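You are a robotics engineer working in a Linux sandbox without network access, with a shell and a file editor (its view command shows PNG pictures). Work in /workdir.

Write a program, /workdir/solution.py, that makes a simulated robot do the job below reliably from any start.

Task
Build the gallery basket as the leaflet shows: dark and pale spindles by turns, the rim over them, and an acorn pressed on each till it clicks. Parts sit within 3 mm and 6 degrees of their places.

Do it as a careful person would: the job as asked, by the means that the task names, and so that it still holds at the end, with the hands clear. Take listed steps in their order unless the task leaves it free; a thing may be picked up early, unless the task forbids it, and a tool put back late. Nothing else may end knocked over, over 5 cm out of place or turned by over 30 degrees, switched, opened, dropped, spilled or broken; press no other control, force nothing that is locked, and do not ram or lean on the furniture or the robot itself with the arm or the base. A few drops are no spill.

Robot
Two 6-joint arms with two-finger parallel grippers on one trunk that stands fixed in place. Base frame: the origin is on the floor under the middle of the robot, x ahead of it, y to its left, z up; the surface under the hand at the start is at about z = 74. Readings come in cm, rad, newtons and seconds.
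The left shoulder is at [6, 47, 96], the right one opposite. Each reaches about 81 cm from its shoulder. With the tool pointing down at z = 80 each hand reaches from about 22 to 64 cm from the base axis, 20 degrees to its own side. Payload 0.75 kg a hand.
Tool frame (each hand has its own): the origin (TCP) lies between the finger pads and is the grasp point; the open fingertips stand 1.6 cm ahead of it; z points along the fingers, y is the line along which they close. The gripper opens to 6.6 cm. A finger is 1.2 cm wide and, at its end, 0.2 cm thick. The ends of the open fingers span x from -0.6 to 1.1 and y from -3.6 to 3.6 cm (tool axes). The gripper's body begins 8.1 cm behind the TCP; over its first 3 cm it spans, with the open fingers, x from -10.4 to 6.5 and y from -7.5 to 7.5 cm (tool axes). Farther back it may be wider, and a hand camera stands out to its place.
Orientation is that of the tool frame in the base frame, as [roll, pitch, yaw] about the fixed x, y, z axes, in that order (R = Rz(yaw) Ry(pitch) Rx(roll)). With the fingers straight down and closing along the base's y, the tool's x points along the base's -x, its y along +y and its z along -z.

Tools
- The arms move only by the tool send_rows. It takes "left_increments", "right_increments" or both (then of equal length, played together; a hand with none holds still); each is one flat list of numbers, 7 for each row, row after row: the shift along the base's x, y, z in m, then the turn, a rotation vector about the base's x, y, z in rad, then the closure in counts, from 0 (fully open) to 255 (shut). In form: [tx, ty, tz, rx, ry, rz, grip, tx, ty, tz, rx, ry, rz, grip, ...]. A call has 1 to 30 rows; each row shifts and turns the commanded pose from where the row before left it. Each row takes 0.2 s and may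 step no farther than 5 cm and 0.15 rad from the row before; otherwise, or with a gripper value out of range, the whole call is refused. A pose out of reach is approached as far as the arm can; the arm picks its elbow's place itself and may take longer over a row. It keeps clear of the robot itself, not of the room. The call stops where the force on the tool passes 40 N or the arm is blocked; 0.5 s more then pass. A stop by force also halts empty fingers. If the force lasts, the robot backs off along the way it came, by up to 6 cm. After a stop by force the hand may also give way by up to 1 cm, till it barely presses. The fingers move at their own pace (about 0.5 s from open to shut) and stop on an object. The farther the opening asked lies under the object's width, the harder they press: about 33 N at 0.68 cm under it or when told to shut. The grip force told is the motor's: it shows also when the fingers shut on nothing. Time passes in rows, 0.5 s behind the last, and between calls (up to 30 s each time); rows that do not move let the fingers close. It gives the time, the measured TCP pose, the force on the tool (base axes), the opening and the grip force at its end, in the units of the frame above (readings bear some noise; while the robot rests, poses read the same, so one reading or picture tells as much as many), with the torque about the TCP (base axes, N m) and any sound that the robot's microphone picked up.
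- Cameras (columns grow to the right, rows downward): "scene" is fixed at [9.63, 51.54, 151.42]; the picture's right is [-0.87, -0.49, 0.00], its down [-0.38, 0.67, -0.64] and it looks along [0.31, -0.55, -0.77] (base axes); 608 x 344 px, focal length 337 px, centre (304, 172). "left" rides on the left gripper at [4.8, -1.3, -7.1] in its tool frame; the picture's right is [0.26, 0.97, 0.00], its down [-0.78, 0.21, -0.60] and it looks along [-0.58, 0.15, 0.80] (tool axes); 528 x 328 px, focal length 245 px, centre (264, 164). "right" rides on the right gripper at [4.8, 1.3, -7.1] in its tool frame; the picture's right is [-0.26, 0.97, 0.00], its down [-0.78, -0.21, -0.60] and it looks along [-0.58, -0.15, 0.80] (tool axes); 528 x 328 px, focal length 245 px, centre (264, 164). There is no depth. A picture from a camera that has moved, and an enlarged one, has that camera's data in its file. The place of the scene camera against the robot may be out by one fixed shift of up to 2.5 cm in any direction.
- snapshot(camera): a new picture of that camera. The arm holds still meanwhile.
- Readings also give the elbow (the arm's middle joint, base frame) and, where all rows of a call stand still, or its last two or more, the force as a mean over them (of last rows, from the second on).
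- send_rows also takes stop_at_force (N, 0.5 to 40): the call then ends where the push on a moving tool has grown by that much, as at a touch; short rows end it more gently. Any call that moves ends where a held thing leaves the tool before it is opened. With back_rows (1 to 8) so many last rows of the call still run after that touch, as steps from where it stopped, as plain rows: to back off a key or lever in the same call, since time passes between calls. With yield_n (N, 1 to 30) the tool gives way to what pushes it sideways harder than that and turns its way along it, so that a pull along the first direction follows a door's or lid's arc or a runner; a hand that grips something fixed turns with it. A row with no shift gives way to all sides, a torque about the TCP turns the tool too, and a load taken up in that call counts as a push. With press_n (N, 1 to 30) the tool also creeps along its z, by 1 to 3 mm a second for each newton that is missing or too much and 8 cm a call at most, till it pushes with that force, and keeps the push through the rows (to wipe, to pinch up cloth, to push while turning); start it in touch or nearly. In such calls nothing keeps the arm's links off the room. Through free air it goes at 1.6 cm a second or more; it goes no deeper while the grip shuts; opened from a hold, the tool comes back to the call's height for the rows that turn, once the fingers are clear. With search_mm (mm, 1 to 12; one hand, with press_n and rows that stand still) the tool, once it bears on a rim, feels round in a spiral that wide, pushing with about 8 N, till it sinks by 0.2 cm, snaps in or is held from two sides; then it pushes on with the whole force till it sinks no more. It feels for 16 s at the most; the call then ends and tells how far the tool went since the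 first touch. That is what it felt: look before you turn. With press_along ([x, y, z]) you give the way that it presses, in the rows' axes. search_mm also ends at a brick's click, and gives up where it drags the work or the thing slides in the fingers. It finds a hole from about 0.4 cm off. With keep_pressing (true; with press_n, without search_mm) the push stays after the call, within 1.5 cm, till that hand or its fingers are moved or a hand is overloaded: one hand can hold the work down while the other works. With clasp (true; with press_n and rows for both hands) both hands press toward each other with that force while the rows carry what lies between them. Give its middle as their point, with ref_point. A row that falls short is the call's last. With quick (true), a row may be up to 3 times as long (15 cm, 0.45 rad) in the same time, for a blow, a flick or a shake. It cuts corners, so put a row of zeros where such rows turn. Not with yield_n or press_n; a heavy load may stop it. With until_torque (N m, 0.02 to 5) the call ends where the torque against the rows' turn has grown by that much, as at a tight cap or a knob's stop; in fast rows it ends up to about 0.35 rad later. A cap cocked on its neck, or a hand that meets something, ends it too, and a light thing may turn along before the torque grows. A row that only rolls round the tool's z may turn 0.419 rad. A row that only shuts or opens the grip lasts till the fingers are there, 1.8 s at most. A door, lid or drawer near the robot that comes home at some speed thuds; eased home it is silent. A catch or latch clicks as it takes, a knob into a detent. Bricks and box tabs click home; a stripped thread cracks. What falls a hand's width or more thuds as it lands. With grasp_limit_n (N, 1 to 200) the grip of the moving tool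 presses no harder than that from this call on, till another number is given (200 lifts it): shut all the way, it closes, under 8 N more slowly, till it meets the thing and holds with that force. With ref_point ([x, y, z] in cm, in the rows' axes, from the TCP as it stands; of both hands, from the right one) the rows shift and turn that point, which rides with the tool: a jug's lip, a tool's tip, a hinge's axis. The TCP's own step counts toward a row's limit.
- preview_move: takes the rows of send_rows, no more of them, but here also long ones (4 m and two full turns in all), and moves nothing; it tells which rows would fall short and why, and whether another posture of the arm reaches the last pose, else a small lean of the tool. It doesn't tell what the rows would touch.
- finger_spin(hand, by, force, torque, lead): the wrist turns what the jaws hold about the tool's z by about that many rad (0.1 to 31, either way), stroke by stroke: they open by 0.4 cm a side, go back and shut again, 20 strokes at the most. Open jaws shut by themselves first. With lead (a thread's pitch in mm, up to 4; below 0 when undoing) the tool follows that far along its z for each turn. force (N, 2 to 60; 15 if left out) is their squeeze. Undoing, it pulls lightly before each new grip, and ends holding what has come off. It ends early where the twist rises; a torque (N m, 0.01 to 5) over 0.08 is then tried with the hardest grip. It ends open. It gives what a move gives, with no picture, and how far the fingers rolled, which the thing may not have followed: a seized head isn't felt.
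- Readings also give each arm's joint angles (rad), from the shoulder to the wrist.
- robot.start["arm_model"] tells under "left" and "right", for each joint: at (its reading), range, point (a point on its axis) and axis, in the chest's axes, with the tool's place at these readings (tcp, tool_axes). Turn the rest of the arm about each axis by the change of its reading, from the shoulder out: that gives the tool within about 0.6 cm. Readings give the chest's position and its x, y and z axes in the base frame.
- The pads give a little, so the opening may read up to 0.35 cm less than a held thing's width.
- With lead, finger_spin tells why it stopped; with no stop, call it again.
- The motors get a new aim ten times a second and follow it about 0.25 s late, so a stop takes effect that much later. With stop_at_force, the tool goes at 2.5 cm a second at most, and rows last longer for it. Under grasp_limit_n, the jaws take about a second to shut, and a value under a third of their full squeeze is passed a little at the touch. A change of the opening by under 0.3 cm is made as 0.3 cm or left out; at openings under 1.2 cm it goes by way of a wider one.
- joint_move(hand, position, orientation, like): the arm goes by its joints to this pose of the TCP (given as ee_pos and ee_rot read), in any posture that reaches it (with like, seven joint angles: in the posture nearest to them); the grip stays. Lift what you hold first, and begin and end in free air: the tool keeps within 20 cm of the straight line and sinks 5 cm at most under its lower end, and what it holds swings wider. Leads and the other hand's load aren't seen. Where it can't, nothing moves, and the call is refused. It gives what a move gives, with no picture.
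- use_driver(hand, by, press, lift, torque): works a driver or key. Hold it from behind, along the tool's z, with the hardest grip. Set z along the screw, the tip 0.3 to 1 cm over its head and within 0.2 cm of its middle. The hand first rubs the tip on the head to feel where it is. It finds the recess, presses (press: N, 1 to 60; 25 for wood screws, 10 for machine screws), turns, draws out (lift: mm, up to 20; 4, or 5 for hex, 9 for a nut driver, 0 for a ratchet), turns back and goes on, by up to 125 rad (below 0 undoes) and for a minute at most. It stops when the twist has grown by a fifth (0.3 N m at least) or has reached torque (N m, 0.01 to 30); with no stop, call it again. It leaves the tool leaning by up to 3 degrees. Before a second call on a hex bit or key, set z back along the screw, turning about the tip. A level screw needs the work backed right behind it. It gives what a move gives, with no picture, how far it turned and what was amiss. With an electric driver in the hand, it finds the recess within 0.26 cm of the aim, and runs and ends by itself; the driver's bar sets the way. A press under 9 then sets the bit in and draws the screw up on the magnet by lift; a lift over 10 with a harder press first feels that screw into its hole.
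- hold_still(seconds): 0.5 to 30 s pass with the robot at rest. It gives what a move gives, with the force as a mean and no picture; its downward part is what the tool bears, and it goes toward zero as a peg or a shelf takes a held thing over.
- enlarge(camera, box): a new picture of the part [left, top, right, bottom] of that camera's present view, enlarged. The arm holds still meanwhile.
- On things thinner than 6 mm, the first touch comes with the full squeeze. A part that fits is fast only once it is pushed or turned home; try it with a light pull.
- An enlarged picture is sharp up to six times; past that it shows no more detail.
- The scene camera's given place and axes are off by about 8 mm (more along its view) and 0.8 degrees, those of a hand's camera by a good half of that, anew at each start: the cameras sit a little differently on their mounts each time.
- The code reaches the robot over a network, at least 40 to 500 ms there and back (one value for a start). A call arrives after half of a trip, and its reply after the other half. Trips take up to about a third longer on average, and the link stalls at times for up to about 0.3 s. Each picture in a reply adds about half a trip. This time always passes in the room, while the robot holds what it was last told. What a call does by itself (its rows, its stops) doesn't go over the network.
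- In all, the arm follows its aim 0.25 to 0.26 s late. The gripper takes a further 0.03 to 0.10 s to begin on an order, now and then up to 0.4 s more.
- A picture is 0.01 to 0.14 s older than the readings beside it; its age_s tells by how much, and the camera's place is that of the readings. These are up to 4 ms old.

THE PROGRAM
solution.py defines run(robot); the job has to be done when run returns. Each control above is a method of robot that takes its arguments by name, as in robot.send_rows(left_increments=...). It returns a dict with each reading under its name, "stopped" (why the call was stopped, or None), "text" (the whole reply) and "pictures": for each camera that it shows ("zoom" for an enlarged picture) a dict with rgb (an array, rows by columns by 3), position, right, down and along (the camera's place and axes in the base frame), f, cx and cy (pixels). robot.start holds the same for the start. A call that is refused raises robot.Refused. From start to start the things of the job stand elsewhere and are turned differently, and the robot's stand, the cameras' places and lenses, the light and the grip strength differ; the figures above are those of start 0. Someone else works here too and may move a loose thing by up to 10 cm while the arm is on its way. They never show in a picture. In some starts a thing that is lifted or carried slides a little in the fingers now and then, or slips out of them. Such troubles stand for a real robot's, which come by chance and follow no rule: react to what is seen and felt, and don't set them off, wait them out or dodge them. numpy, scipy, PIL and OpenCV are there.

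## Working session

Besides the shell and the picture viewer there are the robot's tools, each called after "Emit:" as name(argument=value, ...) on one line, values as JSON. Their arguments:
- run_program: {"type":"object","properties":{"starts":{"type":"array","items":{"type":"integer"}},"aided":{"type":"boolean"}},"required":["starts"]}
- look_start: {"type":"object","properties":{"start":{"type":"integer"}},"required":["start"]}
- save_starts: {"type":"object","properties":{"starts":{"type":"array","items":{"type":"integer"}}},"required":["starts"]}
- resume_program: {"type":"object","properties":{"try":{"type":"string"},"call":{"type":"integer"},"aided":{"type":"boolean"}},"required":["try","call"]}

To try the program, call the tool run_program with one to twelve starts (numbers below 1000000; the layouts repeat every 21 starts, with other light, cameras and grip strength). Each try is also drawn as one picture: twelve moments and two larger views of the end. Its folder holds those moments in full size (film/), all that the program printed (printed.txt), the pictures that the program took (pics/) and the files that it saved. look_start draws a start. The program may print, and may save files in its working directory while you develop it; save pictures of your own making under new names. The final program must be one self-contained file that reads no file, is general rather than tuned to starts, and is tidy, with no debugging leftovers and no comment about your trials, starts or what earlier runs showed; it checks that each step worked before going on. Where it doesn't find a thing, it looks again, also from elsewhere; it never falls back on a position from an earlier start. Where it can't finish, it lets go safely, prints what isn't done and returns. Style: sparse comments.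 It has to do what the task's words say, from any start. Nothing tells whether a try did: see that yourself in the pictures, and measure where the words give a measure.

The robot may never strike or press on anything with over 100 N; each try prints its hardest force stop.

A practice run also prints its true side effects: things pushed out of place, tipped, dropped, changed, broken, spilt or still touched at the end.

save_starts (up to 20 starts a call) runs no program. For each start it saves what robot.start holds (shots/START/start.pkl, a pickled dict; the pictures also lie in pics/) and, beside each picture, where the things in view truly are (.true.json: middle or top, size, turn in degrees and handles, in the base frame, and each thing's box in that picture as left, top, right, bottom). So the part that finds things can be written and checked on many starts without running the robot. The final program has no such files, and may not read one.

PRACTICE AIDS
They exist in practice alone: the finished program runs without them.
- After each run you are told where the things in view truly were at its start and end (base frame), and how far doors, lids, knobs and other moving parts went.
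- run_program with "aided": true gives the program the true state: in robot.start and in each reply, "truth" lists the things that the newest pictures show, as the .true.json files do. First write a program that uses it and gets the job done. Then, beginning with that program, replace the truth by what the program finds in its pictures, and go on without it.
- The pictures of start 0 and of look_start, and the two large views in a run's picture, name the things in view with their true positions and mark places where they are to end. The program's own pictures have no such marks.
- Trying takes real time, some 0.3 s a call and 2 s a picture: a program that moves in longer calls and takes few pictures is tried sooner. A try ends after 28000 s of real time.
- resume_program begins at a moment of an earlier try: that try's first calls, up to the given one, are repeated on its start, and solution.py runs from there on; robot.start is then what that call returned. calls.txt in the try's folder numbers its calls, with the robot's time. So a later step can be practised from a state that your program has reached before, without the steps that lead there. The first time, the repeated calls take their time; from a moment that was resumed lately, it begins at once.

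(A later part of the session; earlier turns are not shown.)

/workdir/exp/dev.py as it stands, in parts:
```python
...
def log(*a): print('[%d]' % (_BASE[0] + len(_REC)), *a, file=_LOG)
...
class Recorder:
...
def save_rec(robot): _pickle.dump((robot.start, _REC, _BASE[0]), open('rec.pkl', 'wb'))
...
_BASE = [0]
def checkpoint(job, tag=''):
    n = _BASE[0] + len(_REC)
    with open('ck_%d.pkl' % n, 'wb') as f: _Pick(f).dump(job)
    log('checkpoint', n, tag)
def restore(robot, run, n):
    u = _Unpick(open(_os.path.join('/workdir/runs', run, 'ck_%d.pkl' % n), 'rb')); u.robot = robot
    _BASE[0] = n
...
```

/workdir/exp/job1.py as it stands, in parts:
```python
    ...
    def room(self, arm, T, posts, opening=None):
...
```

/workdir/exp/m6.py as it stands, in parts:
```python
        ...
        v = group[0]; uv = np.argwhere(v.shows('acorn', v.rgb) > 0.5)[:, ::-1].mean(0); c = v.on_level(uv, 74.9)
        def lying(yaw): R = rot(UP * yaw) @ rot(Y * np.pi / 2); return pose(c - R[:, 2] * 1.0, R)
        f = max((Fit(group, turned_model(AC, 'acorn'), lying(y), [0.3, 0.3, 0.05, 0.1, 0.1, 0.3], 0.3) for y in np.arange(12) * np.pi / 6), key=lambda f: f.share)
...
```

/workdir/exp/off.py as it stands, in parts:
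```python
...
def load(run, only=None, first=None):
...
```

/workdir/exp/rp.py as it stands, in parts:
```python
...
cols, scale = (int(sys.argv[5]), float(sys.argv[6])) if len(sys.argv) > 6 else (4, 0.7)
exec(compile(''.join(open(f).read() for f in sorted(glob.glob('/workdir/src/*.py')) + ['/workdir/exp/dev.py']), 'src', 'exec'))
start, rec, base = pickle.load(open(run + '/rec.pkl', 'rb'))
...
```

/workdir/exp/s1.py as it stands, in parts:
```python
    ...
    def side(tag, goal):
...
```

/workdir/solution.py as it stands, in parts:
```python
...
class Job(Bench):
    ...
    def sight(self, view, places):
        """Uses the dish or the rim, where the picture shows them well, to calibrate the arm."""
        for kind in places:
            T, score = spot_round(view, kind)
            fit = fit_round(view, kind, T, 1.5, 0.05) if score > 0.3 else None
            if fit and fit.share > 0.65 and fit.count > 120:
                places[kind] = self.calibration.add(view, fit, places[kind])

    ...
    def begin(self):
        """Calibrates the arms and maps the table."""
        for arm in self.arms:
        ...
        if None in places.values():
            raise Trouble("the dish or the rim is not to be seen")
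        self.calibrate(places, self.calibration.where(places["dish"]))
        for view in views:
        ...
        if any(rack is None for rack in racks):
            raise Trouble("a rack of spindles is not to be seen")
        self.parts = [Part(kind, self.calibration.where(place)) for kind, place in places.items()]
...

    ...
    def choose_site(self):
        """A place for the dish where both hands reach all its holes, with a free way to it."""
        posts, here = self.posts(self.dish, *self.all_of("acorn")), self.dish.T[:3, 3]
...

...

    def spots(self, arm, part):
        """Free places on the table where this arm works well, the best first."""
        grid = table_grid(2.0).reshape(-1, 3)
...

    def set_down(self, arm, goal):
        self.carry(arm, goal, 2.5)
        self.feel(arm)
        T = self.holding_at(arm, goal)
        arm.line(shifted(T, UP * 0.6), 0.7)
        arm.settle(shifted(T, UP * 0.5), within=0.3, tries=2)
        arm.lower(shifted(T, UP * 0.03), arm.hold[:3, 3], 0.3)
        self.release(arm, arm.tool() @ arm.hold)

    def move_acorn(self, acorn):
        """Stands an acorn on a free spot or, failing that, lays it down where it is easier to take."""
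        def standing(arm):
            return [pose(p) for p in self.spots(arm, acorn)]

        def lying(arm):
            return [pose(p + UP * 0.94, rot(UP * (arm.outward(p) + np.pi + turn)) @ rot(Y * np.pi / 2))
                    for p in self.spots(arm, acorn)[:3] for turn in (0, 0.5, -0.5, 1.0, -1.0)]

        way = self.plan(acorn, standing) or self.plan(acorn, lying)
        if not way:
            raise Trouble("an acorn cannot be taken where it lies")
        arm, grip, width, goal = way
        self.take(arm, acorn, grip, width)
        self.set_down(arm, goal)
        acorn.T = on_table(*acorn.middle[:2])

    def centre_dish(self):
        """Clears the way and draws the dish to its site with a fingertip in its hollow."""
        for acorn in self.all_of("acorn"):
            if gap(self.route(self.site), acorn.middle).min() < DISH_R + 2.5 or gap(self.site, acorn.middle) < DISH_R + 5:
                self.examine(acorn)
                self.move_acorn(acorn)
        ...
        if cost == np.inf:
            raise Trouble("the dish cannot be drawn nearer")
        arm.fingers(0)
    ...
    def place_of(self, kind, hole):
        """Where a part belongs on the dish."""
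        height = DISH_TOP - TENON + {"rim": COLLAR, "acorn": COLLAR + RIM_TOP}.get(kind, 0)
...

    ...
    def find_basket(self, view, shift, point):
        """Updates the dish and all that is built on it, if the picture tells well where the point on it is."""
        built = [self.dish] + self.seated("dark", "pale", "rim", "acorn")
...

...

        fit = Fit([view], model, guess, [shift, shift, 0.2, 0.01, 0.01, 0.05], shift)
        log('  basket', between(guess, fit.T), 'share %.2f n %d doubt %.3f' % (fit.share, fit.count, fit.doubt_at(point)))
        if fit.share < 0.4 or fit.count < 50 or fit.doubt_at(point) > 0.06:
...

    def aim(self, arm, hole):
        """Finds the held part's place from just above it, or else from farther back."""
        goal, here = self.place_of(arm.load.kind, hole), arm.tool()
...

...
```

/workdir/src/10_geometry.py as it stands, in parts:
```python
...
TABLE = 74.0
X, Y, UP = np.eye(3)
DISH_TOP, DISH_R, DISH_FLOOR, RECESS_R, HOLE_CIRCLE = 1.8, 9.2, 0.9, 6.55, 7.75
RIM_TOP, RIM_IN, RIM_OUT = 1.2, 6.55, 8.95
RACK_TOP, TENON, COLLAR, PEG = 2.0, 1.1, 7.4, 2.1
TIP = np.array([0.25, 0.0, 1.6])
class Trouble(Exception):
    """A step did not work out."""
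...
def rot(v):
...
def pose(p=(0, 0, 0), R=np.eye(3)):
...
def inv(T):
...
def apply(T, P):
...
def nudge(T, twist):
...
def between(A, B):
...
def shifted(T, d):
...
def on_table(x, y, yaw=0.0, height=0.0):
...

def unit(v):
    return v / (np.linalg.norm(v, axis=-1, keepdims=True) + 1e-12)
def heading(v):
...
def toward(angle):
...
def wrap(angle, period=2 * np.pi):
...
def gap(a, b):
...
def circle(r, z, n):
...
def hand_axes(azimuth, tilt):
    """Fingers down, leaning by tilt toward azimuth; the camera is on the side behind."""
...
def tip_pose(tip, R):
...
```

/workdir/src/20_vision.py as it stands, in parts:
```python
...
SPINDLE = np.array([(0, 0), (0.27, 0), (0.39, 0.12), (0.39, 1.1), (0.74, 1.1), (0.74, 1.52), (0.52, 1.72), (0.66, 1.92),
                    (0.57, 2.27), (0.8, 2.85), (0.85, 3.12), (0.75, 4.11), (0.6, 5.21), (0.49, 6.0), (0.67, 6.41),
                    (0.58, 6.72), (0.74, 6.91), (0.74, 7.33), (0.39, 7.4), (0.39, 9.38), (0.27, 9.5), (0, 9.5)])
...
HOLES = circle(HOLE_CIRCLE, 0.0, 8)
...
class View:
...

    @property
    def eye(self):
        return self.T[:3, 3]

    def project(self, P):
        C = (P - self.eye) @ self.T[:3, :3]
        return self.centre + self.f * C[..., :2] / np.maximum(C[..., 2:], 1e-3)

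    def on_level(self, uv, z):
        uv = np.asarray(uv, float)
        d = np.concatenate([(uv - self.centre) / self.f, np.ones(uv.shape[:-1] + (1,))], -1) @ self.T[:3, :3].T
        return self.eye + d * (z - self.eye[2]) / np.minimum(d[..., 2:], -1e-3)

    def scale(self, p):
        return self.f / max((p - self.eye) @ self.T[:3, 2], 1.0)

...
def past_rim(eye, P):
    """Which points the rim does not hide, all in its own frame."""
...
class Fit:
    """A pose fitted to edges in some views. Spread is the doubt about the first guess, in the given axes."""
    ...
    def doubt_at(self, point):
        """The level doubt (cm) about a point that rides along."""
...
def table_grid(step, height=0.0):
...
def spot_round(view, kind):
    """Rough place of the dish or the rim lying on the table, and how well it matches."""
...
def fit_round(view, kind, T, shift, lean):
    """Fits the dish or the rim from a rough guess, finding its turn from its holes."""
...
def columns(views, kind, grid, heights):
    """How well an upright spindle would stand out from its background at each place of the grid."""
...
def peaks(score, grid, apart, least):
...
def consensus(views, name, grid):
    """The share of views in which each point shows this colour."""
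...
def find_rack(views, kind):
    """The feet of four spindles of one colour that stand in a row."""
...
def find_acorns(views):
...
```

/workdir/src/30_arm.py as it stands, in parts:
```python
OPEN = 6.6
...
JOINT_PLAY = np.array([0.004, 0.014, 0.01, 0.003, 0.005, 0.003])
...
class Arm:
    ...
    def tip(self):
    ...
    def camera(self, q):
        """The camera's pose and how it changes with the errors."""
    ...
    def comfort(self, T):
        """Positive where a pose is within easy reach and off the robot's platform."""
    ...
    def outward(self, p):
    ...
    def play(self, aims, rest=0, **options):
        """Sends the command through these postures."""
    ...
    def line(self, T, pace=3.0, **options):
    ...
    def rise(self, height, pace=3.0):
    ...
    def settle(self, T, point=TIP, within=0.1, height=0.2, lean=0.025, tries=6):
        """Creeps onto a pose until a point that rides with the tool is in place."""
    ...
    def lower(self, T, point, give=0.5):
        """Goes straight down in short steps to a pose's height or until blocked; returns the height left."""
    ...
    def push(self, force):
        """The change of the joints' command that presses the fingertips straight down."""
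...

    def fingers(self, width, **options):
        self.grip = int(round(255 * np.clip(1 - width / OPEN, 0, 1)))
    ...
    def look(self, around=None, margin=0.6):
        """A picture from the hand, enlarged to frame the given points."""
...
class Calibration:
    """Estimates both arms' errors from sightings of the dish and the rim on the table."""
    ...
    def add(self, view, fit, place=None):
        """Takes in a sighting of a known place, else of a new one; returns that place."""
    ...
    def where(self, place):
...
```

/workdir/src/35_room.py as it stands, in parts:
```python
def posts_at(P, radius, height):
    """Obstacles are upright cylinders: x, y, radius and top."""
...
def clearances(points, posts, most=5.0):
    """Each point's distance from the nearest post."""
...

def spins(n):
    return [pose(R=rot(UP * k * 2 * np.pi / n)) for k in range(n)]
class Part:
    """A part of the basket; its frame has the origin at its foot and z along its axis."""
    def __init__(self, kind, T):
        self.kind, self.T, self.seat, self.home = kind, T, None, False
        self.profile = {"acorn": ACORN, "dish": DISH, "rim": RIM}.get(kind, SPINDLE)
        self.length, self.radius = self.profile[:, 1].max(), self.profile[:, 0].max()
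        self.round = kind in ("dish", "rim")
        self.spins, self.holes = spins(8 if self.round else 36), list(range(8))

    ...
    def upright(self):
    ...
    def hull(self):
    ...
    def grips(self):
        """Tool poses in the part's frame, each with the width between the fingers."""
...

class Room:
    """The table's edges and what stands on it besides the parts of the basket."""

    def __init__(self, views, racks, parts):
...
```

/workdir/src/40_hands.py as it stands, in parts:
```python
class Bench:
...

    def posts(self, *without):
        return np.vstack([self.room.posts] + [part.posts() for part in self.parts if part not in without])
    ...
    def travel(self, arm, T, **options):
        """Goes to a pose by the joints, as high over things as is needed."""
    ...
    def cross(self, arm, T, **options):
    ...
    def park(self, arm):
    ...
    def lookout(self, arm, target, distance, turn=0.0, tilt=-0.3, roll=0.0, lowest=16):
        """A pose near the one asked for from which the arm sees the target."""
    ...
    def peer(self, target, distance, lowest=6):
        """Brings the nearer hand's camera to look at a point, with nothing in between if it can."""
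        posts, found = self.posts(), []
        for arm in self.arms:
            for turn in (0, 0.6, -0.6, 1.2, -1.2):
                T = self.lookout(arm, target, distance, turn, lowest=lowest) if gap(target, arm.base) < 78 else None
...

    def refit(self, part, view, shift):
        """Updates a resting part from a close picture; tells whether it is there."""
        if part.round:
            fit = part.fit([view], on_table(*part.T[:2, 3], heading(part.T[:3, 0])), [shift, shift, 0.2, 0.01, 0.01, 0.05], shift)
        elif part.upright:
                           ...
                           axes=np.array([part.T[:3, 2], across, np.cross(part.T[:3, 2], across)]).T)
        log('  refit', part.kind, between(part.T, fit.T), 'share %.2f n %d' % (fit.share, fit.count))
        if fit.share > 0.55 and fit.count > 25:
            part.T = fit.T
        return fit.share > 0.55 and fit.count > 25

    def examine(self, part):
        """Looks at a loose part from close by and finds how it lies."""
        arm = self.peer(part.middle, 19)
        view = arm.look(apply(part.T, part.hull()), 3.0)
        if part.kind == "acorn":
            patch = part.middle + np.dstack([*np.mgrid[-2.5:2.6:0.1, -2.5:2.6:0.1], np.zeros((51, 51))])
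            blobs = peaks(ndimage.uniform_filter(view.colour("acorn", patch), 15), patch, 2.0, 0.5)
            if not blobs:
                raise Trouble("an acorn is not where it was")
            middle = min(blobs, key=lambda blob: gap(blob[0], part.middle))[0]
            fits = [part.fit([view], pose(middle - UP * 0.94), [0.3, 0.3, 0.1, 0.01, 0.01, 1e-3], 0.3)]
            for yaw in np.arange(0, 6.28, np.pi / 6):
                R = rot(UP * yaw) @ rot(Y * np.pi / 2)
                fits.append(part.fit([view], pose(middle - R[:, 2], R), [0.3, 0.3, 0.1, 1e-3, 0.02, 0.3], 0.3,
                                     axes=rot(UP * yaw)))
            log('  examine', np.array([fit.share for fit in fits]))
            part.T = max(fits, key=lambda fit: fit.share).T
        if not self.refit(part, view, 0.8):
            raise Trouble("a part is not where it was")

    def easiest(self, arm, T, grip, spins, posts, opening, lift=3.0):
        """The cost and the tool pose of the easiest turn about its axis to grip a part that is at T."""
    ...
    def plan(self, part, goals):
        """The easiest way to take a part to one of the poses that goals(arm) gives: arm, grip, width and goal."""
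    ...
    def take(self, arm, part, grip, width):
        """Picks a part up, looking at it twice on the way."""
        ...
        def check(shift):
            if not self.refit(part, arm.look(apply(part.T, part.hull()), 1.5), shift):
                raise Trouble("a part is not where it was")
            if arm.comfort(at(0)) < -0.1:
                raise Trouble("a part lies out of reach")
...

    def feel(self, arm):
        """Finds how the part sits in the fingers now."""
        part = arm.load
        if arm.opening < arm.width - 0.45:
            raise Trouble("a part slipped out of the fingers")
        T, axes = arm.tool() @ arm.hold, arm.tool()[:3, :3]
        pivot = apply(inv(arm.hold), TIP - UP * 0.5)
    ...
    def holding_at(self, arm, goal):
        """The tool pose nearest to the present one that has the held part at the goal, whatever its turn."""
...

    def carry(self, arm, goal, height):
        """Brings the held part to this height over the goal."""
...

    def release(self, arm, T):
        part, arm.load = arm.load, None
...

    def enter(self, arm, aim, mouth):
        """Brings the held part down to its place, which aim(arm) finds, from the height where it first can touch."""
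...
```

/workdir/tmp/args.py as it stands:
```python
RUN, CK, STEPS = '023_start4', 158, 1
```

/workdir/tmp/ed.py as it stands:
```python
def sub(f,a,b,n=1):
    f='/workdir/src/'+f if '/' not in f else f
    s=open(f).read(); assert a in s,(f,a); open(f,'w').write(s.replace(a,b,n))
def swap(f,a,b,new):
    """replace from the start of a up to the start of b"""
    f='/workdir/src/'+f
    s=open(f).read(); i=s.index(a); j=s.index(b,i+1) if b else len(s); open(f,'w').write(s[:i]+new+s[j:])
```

```bash
cd /workdir; cat > tmp/e.py <<'E'
exec(open('/workdir/tmp/ed.py').read())
sub('30_arm.py','''    def fingers(self''','''    def wiggle(self, force, radius):
        """Circles a little under a light push, by the two joints that have the least play."""
        before = self.aim
        swing = JOINT_PLAY[[0, 4]] / 2 + radius / np.array([gap(self.tip(), self.base), self.chain.hand + 5])
        turns = np.arange(12) * np.pi / 3
        self.play([before + self.push(force) + (swing[0] * np.cos(a), 0, 0, 0, -swing[1] * np.sin(a), 0) for a in turns] + [before])

    def fingers(self''')
sub('35_room.py','self.kind, self.T, self.seat, self.home = kind, T, None, False','self.kind, self.T, self.seat, self.snags, self.lost = kind, T, None, 0, False')

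sub('40_hands.py','''    def posts(self, *without):''','''    @property
    def free(self):
        return [arm for arm in self.arms if not arm.load]

    def lose(self, part, message):
        """Strikes a part off the map, so that it will be looked for."""
        part.lost, part.seat = True, part.seat if part.round else None
        if not part.round:
            self.parts.remove(part)
        for arm in self.arms:
            if arm.load is part:
                arm.load = None
        raise Trouble(message % part.kind)

    def posts(self, *without):''')
sub('40_hands.py','''        posts, found = self.posts(), []
        for arm in self.arms:''','''        posts, found = self.posts(), []
        for arm in self.free:''')
swap('40_hands.py','        log(\'  refit\'','    def easiest','''        log('  refit', part.kind, between(part.T, fit.T), 'share %.2f n %d' % (fit.share, fit.count))
        if fit.share < 0.5 or fit.count < 25:
            self.lose(part, "the %s part is not where it was")
        part.T = fit.T

    def examine(self, part):
        """Looks at an acorn or a fallen spindle from close by and finds how it lies."""
        arm = self.peer(part.middle, 19)
        view = arm.look(apply(part.T, part.hull()), 3.0)
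        patch = part.middle + np.dstack([*np.mgrid[-2.5:2.6:0.1, -2.5:2.6:0.1], np.zeros((51, 51))])
        blobs = peaks(ndimage.uniform_filter(view.colour(part.kind, patch), 12), patch, 2.0, 0.4)
        if not blobs:
            self.lose(part, "the %s part is not where it was")
        if part.kind == "acorn":
            middle = min(blobs, key=lambda blob: gap(blob[0], part.middle))[0]
            guesses = [pose(middle - UP * 0.94)] + [lying(middle, yaw, 1.0) for yaw in np.arange(0, 6.28, np.pi / 6)]
        else:
            middle, yaw = apply(part.T, UP * part.length / 2), heading(part.T[:3, 2])
            guesses = [lying(middle + toward(yaw) * slide, yaw + turn, part.length / 2)
                       for turn in (0, np.pi) for slide in np.arange(-1.5, 1.6, 0.5)]
        fits = [part.rest_fit(view, T, 0.4) for T in guesses]
        log('  examine', np.array([fit.share for fit in fits]))
        part.T = max(fits, key=lambda fit: fit.share).T
        self.refit(part, view, 0.4)

''')
swap('40_hands.py','    def refit','        log(\'  refit\'','''    def refit(self, part, view, shift):
        """Updates a resting part from a close picture."""
        fit = part.rest_fit(view, part.T, shift)
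''')
sub('35_room.py','''

class Room:''','''
    def rest_fit(self, view, T, shift):
        """Fits the part where it stands or lies at rest."""
        if self.round:
            level = pose(T[:3, 3], rot(UP * heading(T[:3, 0])))
            return self.fit([view], level, [shift, shift, 0.2, 0.01, 0.01, 0.05], shift)
        if T[2, 2] > 0.9:
            return self.fit([view], T, [shift, shift, 0.1, 0.02, 0.02, 1e-3], shift, low=self.tenon - 0.05)
        across = unit(np.cross(UP, T[:3, 2]))
        return self.fit([view], T, [shift, shift, 0.15, 1e-3, 0.03, 0.25], shift,
                        axes=np.array([T[:3, 2], across, np.cross(T[:3, 2], across)]).T)


class Room:''')
sub('35_room.py','''        self.round = kind in ("dish", "rim")
''','''        self.round, self.tenon = kind in ("dish", "rim"), (TENON + 0.1) * (self.profile is SPINDLE)
''')
sub('35_room.py','''def spins(n):''','''def lying(point, yaw, height):
    """The pose of a part on its side that has the point on its axis at this height above its foot."""
    return pose(point - toward(yaw) * height, rot(UP * yaw) @ rot(Y * np.pi / 2))


def spins(n):''')
sub('40_hands.py','''        for arm in self.arms:
            if gap(part.T[:3, 3], arm.base) < 80:''','''        for arm in self.free:
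            if gap(part.T[:3, 3], arm.base) < 80:''')
sub('40_hands.py','''            if not self.refit(part, arm.look(apply(part.T, part.hull()), 1.5), shift):
                raise Trouble("a part is not where it was")
''','''            self.refit(part, arm.look(apply(part.T, part.hull()), 1.5), shift)
''')
sub('40_hands.py','''        if arm.opening < arm.width - 0.45:
            raise Trouble("a part slipped out of the fingers")
''','''        self.check_grip(arm)
''')
sub('40_hands.py','''    def feel(self, arm):''','''    def check_grip(self, arm):
        if arm.opening < 0.6 * arm.width - 0.1:
            self.lose(arm.load, "the %s part slipped out of the fingers")

    def feel(self, arm):''')
swap('40_hands.py','    def carry','    def release','''    def carry(self, arm, goals, height):
        """Brings the held part to this height over the first goal that suits the grip; returns that goal."""
        self.check_grip(arm)
        part, posts = arm.load, self.posts(arm.load)
        for goal in goals:
            tool = self.easiest(arm, goal, inv(arm.hold), part.spins, posts, arm.width + 0.8)[1]
            if tool is not None:
                self.travel(arm, shifted(tool, UP * height), rest=1)
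                self.check_grip(arm)
                return goal
        raise Trouble("the part cannot be put in its place as it is held")

''')
swap('40_hands.py','    def enter',None,'''    def set_down(self, arm, goal):
        T = self.holding_at(arm, goal)
        arm.line(shifted(T, UP * 0.6), 0.7)
        arm.settle(shifted(T, UP * 0.5), within=0.3, tries=2)
        arm.lower(shifted(T, UP * 0.03), arm.hold[:3, 3], 0.3)
        self.release(arm, arm.tool() @ arm.hold)

    def enter(self, arm, aim, mouth):
        """Starts the held part into its place, which aim() finds; mouth is the height at which it first can touch."""
        for attempt in range(6):
            goal = aim()
            self.feel(arm)
            T, foot = self.holding_at(arm, goal), arm.hold[:3, 3]
            if arm.comfort(T) < -0.12:
                raise Trouble("the part cannot be put in its place as it is held")
            inside = shifted(T, UP * (mouth - 0.6))
            arm.line(shifted(T, UP * (mouth + 0.9)), 0.7)
            arm.settle(shifted(T, UP * (mouth + 0.4)), foot, within=0.09)
            log('  hover', apply(arm.tool(), foot) - goal[:3, 3] - UP * mouth)
            left = arm.lower(inside, foot, 0.4)
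            if left > 0.2:
                arm.wiggle(3, 0.2)
                log('   lower', apply(arm.tool(), foot) - apply(inside, foot), 'wiggled')
                left = arm.lower(inside, foot, 0.3)
            if left < 0.2:
                log('  entered', attempt)
                return T, goal
            log('  missed')
            arm.rise(2.4, 0.7)
        raise Trouble("the part would not go into its place")
''')
E
python3 tmp/e.py
cat > src/50_job.py <<'E'


ORDER = (("dark", 4), ("pale", 4), ("rim", 1), ("acorn", 8))
SURVEY = ((32, 42), (50, 40), (64, 24), (48, 18), (32, 18), (34, -4), (56, -2))
MOST_STEPS, MOST_SETBACKS = 90, 20


class Job(Bench):
    def __init__(self, robot):
        super().__init__(robot)
        self.calibration = Calibration(self.arms)
        self.dish = self.rim = self.site = None
        self.surveys = 0

    def all_of(self, *kinds):
        return [part for part in self.parts if part.kind in kinds]

    def seated(self, *kinds):
        return [part for part in self.all_of(*kinds) if part.seat is not None]

    def sight(self, view, places):
        """Uses the dish or the rim, where the picture shows them well, to calibrate the arm."""
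        seen = False
        for kind in places:
            T, score = spot_round(view, kind)
            fit = fit_round(view, kind, T, 1.5, 0.05) if score > 0.3 else None
            if fit and fit.share > 0.65 and fit.count > 120:
                places[kind], seen = self.calibration.add(view, fit, places[kind]), True
        return seen

    def survey(self, places):
        """Pictures of the whole table, each time from other sides."""
        views, turn = [], (0, 0.5, -0.5)[self.surveys % 3]
        self.surveys += 1
        for arm in self.free:
            if arm.grip:
                arm.fingers(OPEN)
            for x, y in SURVEY:
                T = self.lookout(arm, np.array([x, arm.sign * y, TABLE]), 42, turn, lowest=27)
                if T is not None:
                    self.travel(arm, T, rest=1)
                    views.append(arm.look())
                    self.sight(views[-1], places)
        return views

    def calibrate(self, places, dish):
        for arm in sorted(self.free, key=lambda arm: arm.parked):
            if arm.grip:
                arm.fingers(OPEN)
            for turn, tilt, roll, distance in ((0, -0.1, 1.5, 27), (0.7, 0.3, 0, 26), (0, 0.45, 0, 27), (-0.7, 0.3, 0, 26),
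                                               (0, -0.1, -1.5, 26), (0, 0.5, -2.6, 25), (0, -0.3, 0, 24)):
                T = self.lookout(arm, dish[:3, 3] + UP * DISH_TOP, distance, turn, tilt, roll)
                if T is not None:
                    self.travel(arm, T, rest=1)
                    if not self.sight(arm.look(apply(dish, circle(DISH_R, 1, 16)), 2.5), places):
                        self.sight(arm.look(), places)
                    dish = dish if places["dish"] is None else self.calibration.where(places["dish"])

    def begin(self):
        """Calibrates the arms and maps the table."""
        for arm in self.arms:
            arm.rise(max(0, TABLE + 32 - arm.tool()[2, 3]))
        places = {"dish": None, "rim": None}
        views = self.survey(places)
        if None in places.values():
            raise Trouble("the dish or the rim is not to be seen")
        self.calibrate(places, self.calibration.where(places["dish"]))
        for view in views:
            view.T, view.tool = view.arm.camera(view.q)[0], view.arm.tool(view.q)
            view.cast = np.median(view.arm.casts or [np.zeros(3)], 0)
        racks = [find_rack(views, kind) for kind in ("dark", "pale")]
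        if any(rack is None for rack in racks):
            raise Trouble("a rack of spindles is not to be seen")
        self.parts = [Part(kind, self.calibration.where(place)) for kind, place in places.items()]
        self.dish, self.rim = self.parts
        for kind, rack in zip(("dark", "pale"), racks):
            self.parts += [Part(kind, pose(foot + UP * (RACK_TOP - TENON))) for foot in rack]
        self.parts += [Part("acorn", on_table(*p[:2])) for p, _ in find_acorns(views)[:8]]
        self.room = Room(views, racks, self.parts)
        self.site = self.choose_site()
        log('begin', 'dish', self.dish.T[:3, 3], 'rim', self.rim.T[:3, 3], 'site', self.site, 'acorns', np.array([p.T[:2, 3] for p in self.all_of('acorn')]).round(1).tolist())

    def search(self, kind, missing):
        """Looks the table over for acorns or spindles that are not on the map."""
        views = self.survey({})
        if kind == "acorn":
            poses = [on_table(*p[:2]) for p, _ in find_acorns(views)]
        else:
            poses = find_fallen(views, kind) + [T for T in find_standing(views, kind) if gap(T[:3, 3], self.dish.middle) > DISH_R + 2]
        log('search', kind, np.array([np.r_[T[:3, 3], T[:3, 2]] for T in poses]))
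        if not poses:
            raise Trouble("no more %s parts are to be seen" % kind)
        self.parts += [Part(kind, T) for T in poses[:missing]]

    def find_round(self, part):
        """Looks the table over for the dish or the rim."""
        view, (T, score) = max(((view, spot_round(view, part.kind)) for view in self.survey({})), key=lambda seen: seen[1][1])
        if score < 0.2:
            raise Trouble("the %s is not to be seen" % part.kind)
        view = self.peer(T[:3, 3], 28, 18).look()
        T = fit_round(view, part.kind, spot_round(view, part.kind)[0], 1.5, 0.05).T
        T = T @ pose(R=rot(UP * np.pi / 4 * round(wrap(heading(part.T[:3, 0]) - heading(T[:3, 0])) / (np.pi / 4))))
        log('found', part.kind, between(part.T, T))
        self.move_basket(T) if part is self.dish else setattr(part, "T", T)
        part.lost = False

    def route(self, site):
        return np.linspace(self.dish.T[:3, 3], site, 12)

    def choose_site(self):
        """A place for the dish where both hands reach all its holes, with a free way to it."""
        posts, here = self.posts(self.dish, *self.all_of("acorn")), self.dish.T[:3, 3]
        sites = [here] + [np.array([x, y, TABLE]) for x in np.arange(11.5, 24) + self.room.front for y in range(-10, 11)]

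        def cost(site):
            reach = max(gap(site, self.left.base) - 2, gap(site, self.right.base))
            way = clearances(self.route(site)[3:], posts, 15).min() - DISH_R if site is not here else 9
            return max(reach, 54) + 0.3 * max(self.room.front + 17 - site[0], 0) + 2 * (site is not here) \
                + 0.03 * gap(site, here) + 10 * max(1.5 - way, 0)
        return min(sites, key=cost)

    def spots(self, arm, part):
        """Free places on the table where this arm works well, the best first."""
        grid = table_grid(2.0).reshape(-1, 3)
        grid = grid[(grid[:, 0] > self.room.front + 4) & (grid[:, 1] < self.room.left - 5) & (gap(grid, arm.base) < 56)]
        posts = np.vstack([self.posts(part), posts_at(self.route(self.site), DISH_R + 4, 11)])
        space = clearances(grid, posts, 9)
        score = 10 - 0.05 * abs(gap(grid, arm.base) - 40) - 0.01 * gap(grid, part.middle) + 0.15 * space \
            - 0.15 * np.maximum(self.room.front + 10 - grid[:, 0], 0) - 0.04 * np.maximum(abs(grid[:, 1]) - 30, 0)
        return [p for p, _ in peaks(score * (space > 2.3 + part.length / 2), grid, 6.0, 1.0)[:5]]

    def shift(self, part):
        """Stands an acorn on a free spot or, failing that, lays a part down so that it can be set upright."""
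        def standing(arm):
            return [pose(p) for p in self.spots(arm, part)]

        def laid(arm):
            posts, righting = self.posts(part), [(grip, width) for grip, width in part.grips() if grip[2, 2] < -0.65]
            poses = [lying(p + UP * part.radius, arm.outward(p) + turn, part.length / 2)
                     for p in self.spots(arm, part)[:3] for turn in (0, 0.6, -0.6, 1.2, -1.2)]
            return [T for T in poses if any(self.easiest(arm, T, grip, part.spins, posts, width + 2)[0] < 2.5
                                            for grip, width in righting)]

        part.snags += 1
        way = part.kind == "acorn" and self.plan(part, standing) or not part.upright and self.plan(part, laid)
        if not way:
            raise Trouble("the %s part cannot be taken where it lies" % part.kind)
        arm, grip, width, goal = way
        self.take(arm, part, grip, width)
        self.carry(arm, [goal], 2.5)
        self.feel(arm)
        self.set_down(arm, goal)

    def put_aside(self, arm):
        """Sets the held part down on a free spot, just as it is held."""
        part, held = arm.load, arm.tool() @ arm.hold
        place = (self.spots(arm, part) or [held[:3, 3]])[0] if not part.round else part.T[:3, 3]
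        R = rot(UP * (arm.outward(place) - arm.outward(held[:3, 3]))) @ held[:3, :3]
        lowest = (part.profile[:, 1] * R[2, 2] - part.profile[:, 0] * np.hypot(*R[:2, 2])).min()
        goal = pose((*place[:2], TABLE - lowest), part.T[:3, :3] if part.round else R)
        self.travel(arm, shifted(goal @ inv(arm.hold), UP * 2.5), rest=1)
        self.set_down(arm, goal)
        if part.profile is SPINDLE:
            self.parts.remove(part)

    def centre_dish(self):
        """Clears the way and draws the dish to its site with a fingertip in its hollow."""
        for acorn in self.all_of("acorn"):
            near = gap(self.route(self.site), acorn.middle).min() < DISH_R + 2.5 or gap(self.site, acorn.middle) < DISH_R + 5
            if near and acorn.snags < 2:
                self.examine(acorn)
                return self.shift(acorn)
        arm = self.peer(self.dish.middle, 26, 14)
        self.refit(self.dish, arm.look(apply(self.dish.T, self.dish.hull()), 2.5), 1.0)
        way, posts = unit((self.site - self.dish.T[:3, 3]) * (1, 1, 0)), self.posts(self.dish)
        ends = [on_table(*p[:2], height=DISH_FLOOR) for p in
                (self.dish.T[:3, 3] + way * (RECESS_R - 1.8), self.site + way * (RECESS_R - 1.0))]
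        options = []
        for arm in self.free:
            for lean in (0, 0.2, 0.4, 0.6):
                grip = tip_pose(UP * 0.5 * lean, hand_axes(0, lean))
                costs, poses = zip(*(self.easiest(arm, T, grip, spins(36), posts, 0) for T in ends))
                options.append((sum(costs), arm, poses))
        cost, arm, (first, last) = min(options, key=lambda option: option[0])
        if cost == np.inf:
            self.site = self.dish.T[:3, 3]
            raise Trouble("the dish cannot be drawn nearer")
        arm.fingers(0)
        self.travel(arm, shifted(first, UP * 3), rest=1)
        arm.settle(shifted(first, UP * 1.5), within=0.25, height=0.5)
        self.refit(self.dish, arm.look(), 0.8)
        floor = arm.lower(shifted(first, -UP * 0.6), TIP, 0.4) - 0.6
        log('tow', arm.side, 'floor', floor + DISH_FLOOR, first[:3, 2], last[:3, 2])
        here, count = arm.tool(), int(gap(first[:3, 3], last[:3, 3]) / 2.5) + 1
        for k in range(count):
            arm.line(nudge(here, between(here, shifted(last, UP * floor)) * (k + 1) / count), 0.6)
        arm.line(shifted(arm.tool(), UP * 4 - way * 0.5), 1.0)
        self.dish.T = on_table(*self.site[:2], heading(self.dish.T[:3, 0]))
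        places = {"dish": None}
        self.calibrate(places, self.dish.T)
        if places["dish"] is None:
            self.lose(self.dish, "the %s is not to be seen")
        self.dish.T = self.calibration.where(places["dish"])
        log('towed', self.dish.T[:3, 3], self.site)

    def place_of(self, kind, hole):
        """Where a part belongs on the dish."""
        height = DISH_TOP - TENON + {"rim": COLLAR, "acorn": COLLAR + RIM_TOP}.get(kind, 0)
        return self.dish.T @ pose(HOLES[hole] * (kind != "rim") + UP * height)

    def open_places(self, kind, arm):
        """Where a part of this kind may go next: spindles from the far side, acorns from the near side."""
        if kind == "rim":
            return [self.place_of(kind, 0)]
        holes = set(range(8)) - {part.seat for part in self.seated(kind)}
        if kind != "acorn":
            far = gap(apply(self.dish.T, HOLES), self.left.base).argmax()
            dark = min([part.seat for part in self.seated("dark")] or [far])
            holes = [hole for hole in holes if (hole - dark) % 2 == (kind == "pale")]
        return sorted((self.place_of(kind, hole) for hole in holes),
                      key=lambda T: gap(T[:3, 3], arm.base), reverse=kind != "acorn")

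    def move_basket(self, T):
        change = T @ inv(self.dish.T)
        for part in [self.dish] + self.seated("dark", "pale", "rim", "acorn"):
            part.T = change @ part.T

    def find_basket(self, view, shift, point):
        """Updates the dish and all that is built on it, if the picture tells well where the point on it is."""
        guess = on_table(*self.dish.T[:2, 3], heading(self.dish.T[:3, 0]))
        lifted = inv(view.tool @ view.arm.hold) @ guess if view.arm.load is self.rim else None
        if self.rim.seat is None:
            shown = [(part, part.tenon) for part in [self.dish] + self.seated("dark", "pale")]
        else:
            capped = [acorn.seat for acorn in self.seated("acorn")]
            shown = [(part, 0) for part in self.seated("rim", "acorn")] + [
                (part, COLLAR + RIM_TOP) for part in self.seated("dark", "pale") if part.seat not in capped]

        def model(eye, step):
            edges = []
            for part, low in shown:
                frame = inv(self.dish.T) @ part.T
                for P, N, kind in part.edges(apply(inv(frame), eye), step, low=low):
                    P, N = apply(frame, P), N @ frame[:3, :3].T
                    seen = np.ones(len(P), bool) if lifted is None else past_rim(apply(lifted, eye), apply(lifted, P))
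                    edges.append((P[seen], N[seen], kind))
            return edges

        fit = Fit([view], model, guess, [shift, shift, 0.2, 0.01, 0.01, 0.05], shift)
        log('  basket', between(guess, fit.T), 'share %.2f n %d doubt %.3f' % (fit.share, fit.count, fit.doubt_at(point)))
        if fit.share < 0.45 or fit.count < 50 or fit.doubt_at(point) > 0.06:
            return False
        self.move_basket(fit.T)
        return True

    def aim(self, arm, hole):
        """Finds the held part's place from just above it, or else from farther back."""
        goal, here = self.place_of(arm.load.kind, hole), arm.tool()
        if not self.find_basket(arm.look(), 1.0, goal[:3, 3]):
            top = self.dish.middle + UP * (2 if self.rim.seat is None else 8)
            T = self.lookout(arm, top, 24, tilt=min(np.arccos(-here[2, 2]), 0.6) - 0.3, lowest=10)
            if T is not None:
                self.travel(arm, T, rest=1)
            if not self.find_basket(arm.look(), 1.5, goal[:3, 3]):
                self.lose(self.dish, "the %s is not where it was")
            self.travel(arm, shifted(here, (self.place_of(arm.load.kind, hole) - goal)[:3, 3]), rest=1)
        return self.place_of(arm.load.kind, hole)

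    def fetch(self, kind, missing):
        """Picks up the next part of this kind, or first makes it ready for that."""
        loose = [part for part in self.all_of(kind) if part.seat is None]
        if not loose:
            return self.search(kind, missing)
        part = min(loose, key=lambda part: (part.snags, part.upright, gap(part.middle, self.dish.middle)))
        if part.lost:
            return self.find_round(part)
        if kind == "acorn" or not part.upright:
            self.examine(part)
        way = self.plan(part, lambda arm: self.open_places(kind, arm))
        if kind == "acorn" and not part.upright and missing % 2: way = None  #dev
        if not way:
            return self.shift(part)
        part.snags += 1
        arm, grip, width, _ = way
        self.take(arm, part, grip, width)
        part.snags = 0
        if part.round:
            self.feel(arm)

    def press_home(self, arm, goal):
        before = arm.aim
        for force in (5, 10, 15, 20, 25, 30):
            arm.play([before + arm.push(force)], rest=2)
            log('  push', force, apply(arm.tool(), arm.hold[:3, 3]) - goal[:3, 3], arm.force, arm.opening)
            if "click" in arm.reply["text"]:
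                break
        arm.play([before])

    def fit_in(self, arm):
        """Puts the held part in its place and checks that it stays there."""
        part = arm.load
        part.snags += 1
        mouth = {"rim": PEG, "acorn": PEG - RIM_TOP}.get(part.kind, TENON)
        goal = self.carry(arm, self.open_places(part.kind, arm), mouth + 2.5)
        hole = 0 if part.round else gap(apply(self.dish.T, HOLES), goal[:3, 3]).argmin()
        T, goal = self.enter(arm, lambda: self.aim(arm, hole), mouth)
        if part.kind == "acorn":
            self.press_home(arm, goal)
        else:
            left = arm.lower(T, arm.hold[:3, 3])
            if left > 0.2:
                arm.wiggle(8, 0.2)
                left = arm.lower(T, arm.hold[:3, 3])
            log('  seated', left)
            if left > 0.35:
                raise Trouble("the %s part does not go all the way down" % part.kind)
        self.release(arm, goal)
        arm.fingers(min(arm.width + 3.5, OPEN))
        if part.round:
            part.holes = []
        fit = part.rest_fit(arm.look(None if part.round else apply(goal, part.hull()), 1.5), goal, 0.4)
        log('  check', part.kind, between(goal, fit.T), 'share %.2f n %d' % (fit.share, fit.count))
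        part.seat = hole
        if part.profile is SPINDLE:
            self.dish.holes.remove(hole)

    def missing(self):
        return [(kind, count - len(self.seated(kind))) for kind, count in ORDER if len(self.seated(kind)) < count]

    def step(self):
        """Does the next piece of work."""
        if self.site is None:
            return self.begin()
        kind, missing = self.missing()[0]
        holder = next((arm for arm in self.arms if arm.load), None)
        if holder and (holder.load.kind != kind or holder.load.snags > 2):
            self.put_aside(holder)
        elif self.dish.lost:
            self.find_round(self.dish)
        elif gap(self.dish.T[:3, 3], self.site) > 3 and not self.seated("dark"):
            self.centre_dish()
        elif holder:
            self.fit_in(holder)
        else:
            self.fetch(kind, missing)

    def back_off(self):
        """Lifts a hand that is down among the parts."""
        for arm in self.arms:
            if arm.tip()[2] < TABLE + 14:
                arm.rise(3.5, 0.7)

    def finish(self):
        for arm in self.arms:
            if arm.load:
                self.put_aside(arm)
        for arm in self.arms:
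            self.park(arm)


def attempt(robot, action):
    try:
        action()
        return True
    except (Trouble, robot.Refused) as trouble:
        print("Setback:", trouble)
        log('SETBACK', trouble)
        return False


def run(robot):
    robot = Recorder(robot)  #dev
    job, setbacks = Job(robot), 0
    job = prepare(robot, job)  #dev
    for _ in range(MOST_STEPS):
        if not job.missing() or setbacks > MOST_SETBACKS:
            break
        if not attempt(robot, job.step):
            setbacks += 1
            attempt(robot, job.back_off)
        if checkpoint(job): break  #dev
    attempt(robot, job.finish)
    for kind, count in job.missing():
        print("Not done: %d %s part(s) not in place" % (count, kind))
E
cat >> src/20_vision.py <<'E'


def find_standing(views, kind):
    grid = table_grid(0.5)
    return [pose(p + UP * (RACK_TOP - TENON)) for p, _ in peaks(columns(views, kind, grid, (4, 5.5, 7, 8.2, 9.5)), grid, 3.0, 0.45)]


def find_fallen(views, kind):
    """Poses of spindles that lie on their side, with either end as the foot."""
    grid = table_grid(0.25, 0.8)
    colour = consensus(views, kind, grid).astype(np.float32)
    x, y = np.mgrid[-7:7.1:0.25, -7:7.1:0.25]
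    yaws, scores = np.arange(0, np.pi, np.pi / 24), []
    for yaw in yaws:
        u, v = x * np.cos(yaw) + y * np.sin(yaw), y * np.cos(yaw) - x * np.sin(yaw)
        zones = [(abs(u - mid) < 1.4) & (abs(v) < 0.35) for mid in (-2.8, 0, 2.8)] + [
            (abs(u) < 4) & (abs(v - side) < 0.3) for side in (-1.7, 1.7)] + [(abs(abs(u) - 6.2) < 0.6) & (abs(v) < 0.35)]
        means = [cv2.filter2D(colour, -1, (zone / zone.sum()).astype(np.float32)) for zone in zones]
        scores.append((np.min(means[:3], 0) + np.mean(means[:3], 0)) / 2 - np.max(means[3:], 0))
    best = yaws[np.argmax(scores, 0)]
    return [lying(p, best.flat[gap(grid, p).argmin()], SPINDLE[-1, 1] / 2) for p, _ in peaks(np.max(scores, 0), grid, 5.0, 0.3)]
E
python3 - <<'E'
exec(open('/workdir/tmp/ed.py').read())
s=open('/workdir/src/35_room.py').read(); a=s.index('def lying'); b=s.index('def spins'); t=s[a:b]
open('/workdir/src/35_room.py','w').write(s[:a]+s[b:]); sub('10_geometry.py','def unit(v)',t+'def unit(v)')
sub('/workdir/exp/dev.py','''def checkpoint(job, tag=''):
''','''RUN, CK, STEPS = None, 0, 999
def prepare(robot, job):
    if RUN:
        job = restore(robot, RUN, CK)
        job.__dict__.setdefault('surveys', 1)
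        for p in job.parts:
            for k, v in Part(p.kind, p.T).__dict__.items(): p.__dict__.setdefault(k, v)
    _JOB[:] = [robot, job]
    return job
_JOB = []
_run = run
def run(robot):
    import traceback
    try: _run(robot)
    except Exception as e:
        log(traceback.format_exc()); print('CRASH', repr(e))
    finally:
        save_rec(_JOB[0]); _pickle.dump([a.errors for a in _JOB[1].arms], open('errors.pkl', 'wb'))
        print('seated', [len(_JOB[1].seated(k)) for k, _ in ORDER])
def checkpoint(job):
    global STEPS
    STEPS -= 1; tag = 't=%.0f' % max(a.reply['time'] for a in job.arms)
''')
sub('/workdir/exp/dev.py',"    log('checkpoint', n, tag)\n","    log('checkpoint', n, tag)\n    return STEPS <= 0\n")
E
cat > res.sh <<'E'
#!/bin/sh
cd /workdir; echo "RUN, CK, STEPS = '$1', $2, $3" > tmp/args.py; ./build.sh tmp/args.py $4
E
./res.sh 026_start10 515 8
```

```text
(no output)
```

Emit:
resume_program(try="026_start10", call=515)

```text
start 10: the program crashed; ended at 730 s after 0 calls; force stops 0; side effects: none; picture: runs/027_start10/film.png
truly, at the start (base frame, cm): basket dish middle [53.6, 6.0, 74.9], turned -90.0 degrees; walnut spindle middle [50.8, -9.5, 79.6], turned 99.0 degrees; maple spindle middle [62.6, 39.2, 79.6], turned 85.0 degrees; walnut spindle middle [51.6, -14.5, 79.6], turned 99.0 degrees; maple spindle middle [62.2, 34.2, 79.6], turned 85.0 degrees; walnut spindle middle [52.4, -19.4, 79.6], turned 99.0 degrees; maple spindle middle [61.8, 29.3, 79.6], turned 85.0 degrees; walnut spindle middle [53.2, -24.3, 79.6], turned 99.0 degrees; maple spindle middle [61.4, 24.3, 79.6], turned 85.0 degrees; basket rim middle [43.9, 36.3, 74.6], turned 168.0 degrees; acorn finial middle [66.6, 12.4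, 74.9], turned 158.0 degrees; acorn finial middle [47.7, -32.9, 74.9], turned -33.0 degrees; acorn finial middle [67.0, -32.7, 74.9], turned 32.0 degrees; acorn finial middle [38.5, 10.4, 74.9], turned 156.0 degrees; acorn finial middle [40.6, -11.6, 74.9], turned 145.0 degrees; acorn finial middle [44.5, -18.8, 74.9], turned 133.0 degrees
truly, at the end (base frame, cm): basket dish middle [41.2, 1.1, 74.9], turned -95.0 degrees; walnut spindle middle [36.3, 7.2, 79.4], turned 108.0 degrees; maple spindle middle [49.0, 0.4, 79.4], turned 51.0 degrees; walnut spindle middle [46.2, -4.9, 79.4], turned 103.0 degrees; maple spindle middle [40.5, -6.6, 79.4], turned 47.0 degrees; walnut spindle middle [35.2, -3.8, 79.4], turned 127.0 degrees; maple spindle middle [42.0, 8.9, 79.4], turned 60.0 degrees; walnut spindle middle [47.2, 6.1, 79.4], turned 125.0 degrees; maple spindle middle [33.5, 1.9, 79.4], turned 41.0 degrees; basket rim middle [41.2, 1.1, 82.6], turned 84.0 degrees; acorn finial middle [66.6, 12.4, 74.9], turned 158.0 degrees; acorn finial middle [47.7, -32.9, 74.9], turned -33.0 degrees; acorn finial middle [67.0, -32.7, 74.9], turned 32.0 degrees; acorn finial middle [40.1, 22.4, 75.2], turned -101.0 degrees; acorn finial middle [40.4, -28.0, 75.2], turned 101.0 degrees; acorn finial middle [44.5, -18.8, 74.9], turned 133.0 degrees
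CRASH KeyError('left')
Traceback (most recent call last):
  File "solution.py", line 1647, in run
    save_rec(_JOB[0]); _pickle.dump([a.errors for a in _JOB[1].arms], open('errors.pkl', 'wb'))
             ~~~~^^^
IndexError: list index out of range
```

```bash
cd /workdir; python3 - <<'E'
exec(open('/workdir/tmp/ed.py').read())
sub('/workdir/exp/dev.py','''    if RUN:
        job = restore(robot, RUN, CK)
''','''    if RUN:
        job = restore(robot, RUN, CK)
        job.robot = robot
''')
sub('/workdir/exp/dev.py','''    import traceback
    try: _run(robot)''','''    import traceback
    if RUN: Job.__init__ = lambda self, robot: None
    try: _run(robot)''')
E
./res.sh 026_start10 515 8
```

```text
(no output)
```

Emit:
resume_program(try="026_start10", call=515)

```text
start 10: the program ran to its end; ended at 938 s after 146 calls; force stops 0; side effects: none; picture: runs/028_start10/film.png
truly, at the start (base frame, cm): basket dish middle [53.6, 6.0, 74.9], turned -90.0 degrees; walnut spindle middle [50.8, -9.5, 79.6], turned 99.0 degrees; maple spindle middle [62.6, 39.2, 79.6], turned 85.0 degrees; walnut spindle middle [51.6, -14.5, 79.6], turned 99.0 degrees; maple spindle middle [62.2, 34.2, 79.6], turned 85.0 degrees; walnut spindle middle [52.4, -19.4, 79.6], turned 99.0 degrees; maple spindle middle [61.8, 29.3, 79.6], turned 85.0 degrees; walnut spindle middle [53.2, -24.3, 79.6], turned 99.0 degrees; maple spindle middle [61.4, 24.3, 79.6], turned 85.0 degrees; basket rim middle [43.9, 36.3, 74.6], turned 168.0 degrees; acorn finial middle [66.6, 12.4, 74.9], turned 158.0 degrees; acorn finial middle [47.7, -32.9, 74.9], turned -33.0 degrees; acorn finial middle [67.0, -32.7, 74.9], turned 32.0 degrees; acorn finial middle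 [38.5, 10.4, 74.9], turned 156.0 degrees; acorn finial middle [40.6, -11.6, 74.9], turned 145.0 degrees; acorn finial middle [44.5, -18.8, 74.9], turned 133.0 degrees
truly, at the end (base frame, cm): basket dish middle [40.9, 1.2, 74.9], turned -96.0 degrees; walnut spindle middle [36.0, 7.3, 79.4], turned 104.0 degrees; maple spindle middle [48.7, 0.4, 79.4], turned 50.0 degrees; walnut spindle middle [45.8, -4.9, 79.4], turned 102.0 degrees; maple spindle middle [40.0, -6.5, 79.4], turned 46.0 degrees; walnut spindle middle [34.8, -3.6, 79.4], turned 124.0 degrees; maple spindle middle [41.8, 9.0, 79.5], turned 58.0 degrees; walnut spindle middle [47.0, 6.1, 79.4], turned 124.0 degrees; maple spindle middle [33.2, 2.1, 79.4], turned 39.0 degrees; basket rim middle [40.9, 1.2, 82.6], turned 83.0 degrees; acorn finial middle [66.6, 12.4, 74.9], turned 158.0 degrees; acorn finial middle [47.7, -32.9, 74.9], turned -33.0 degrees; acorn finial middle [67.0, -32.7, 74.9], turned 32.0 degrees; acorn finial middle [36.0, 7.3, 84.4], turned -126.0 degrees; acorn finial middle [40.6, -25.5, 75.2], turned 104.0 degrees; acorn finial middle [41.3, -11.0, 74.9], turned 79.0 degrees
Setback: the acorn part is not where it was
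Setback: the acorn part is not where it was
Not done: 6 acorn part(s) not in place
seated [4, 4, 1, 2]
```

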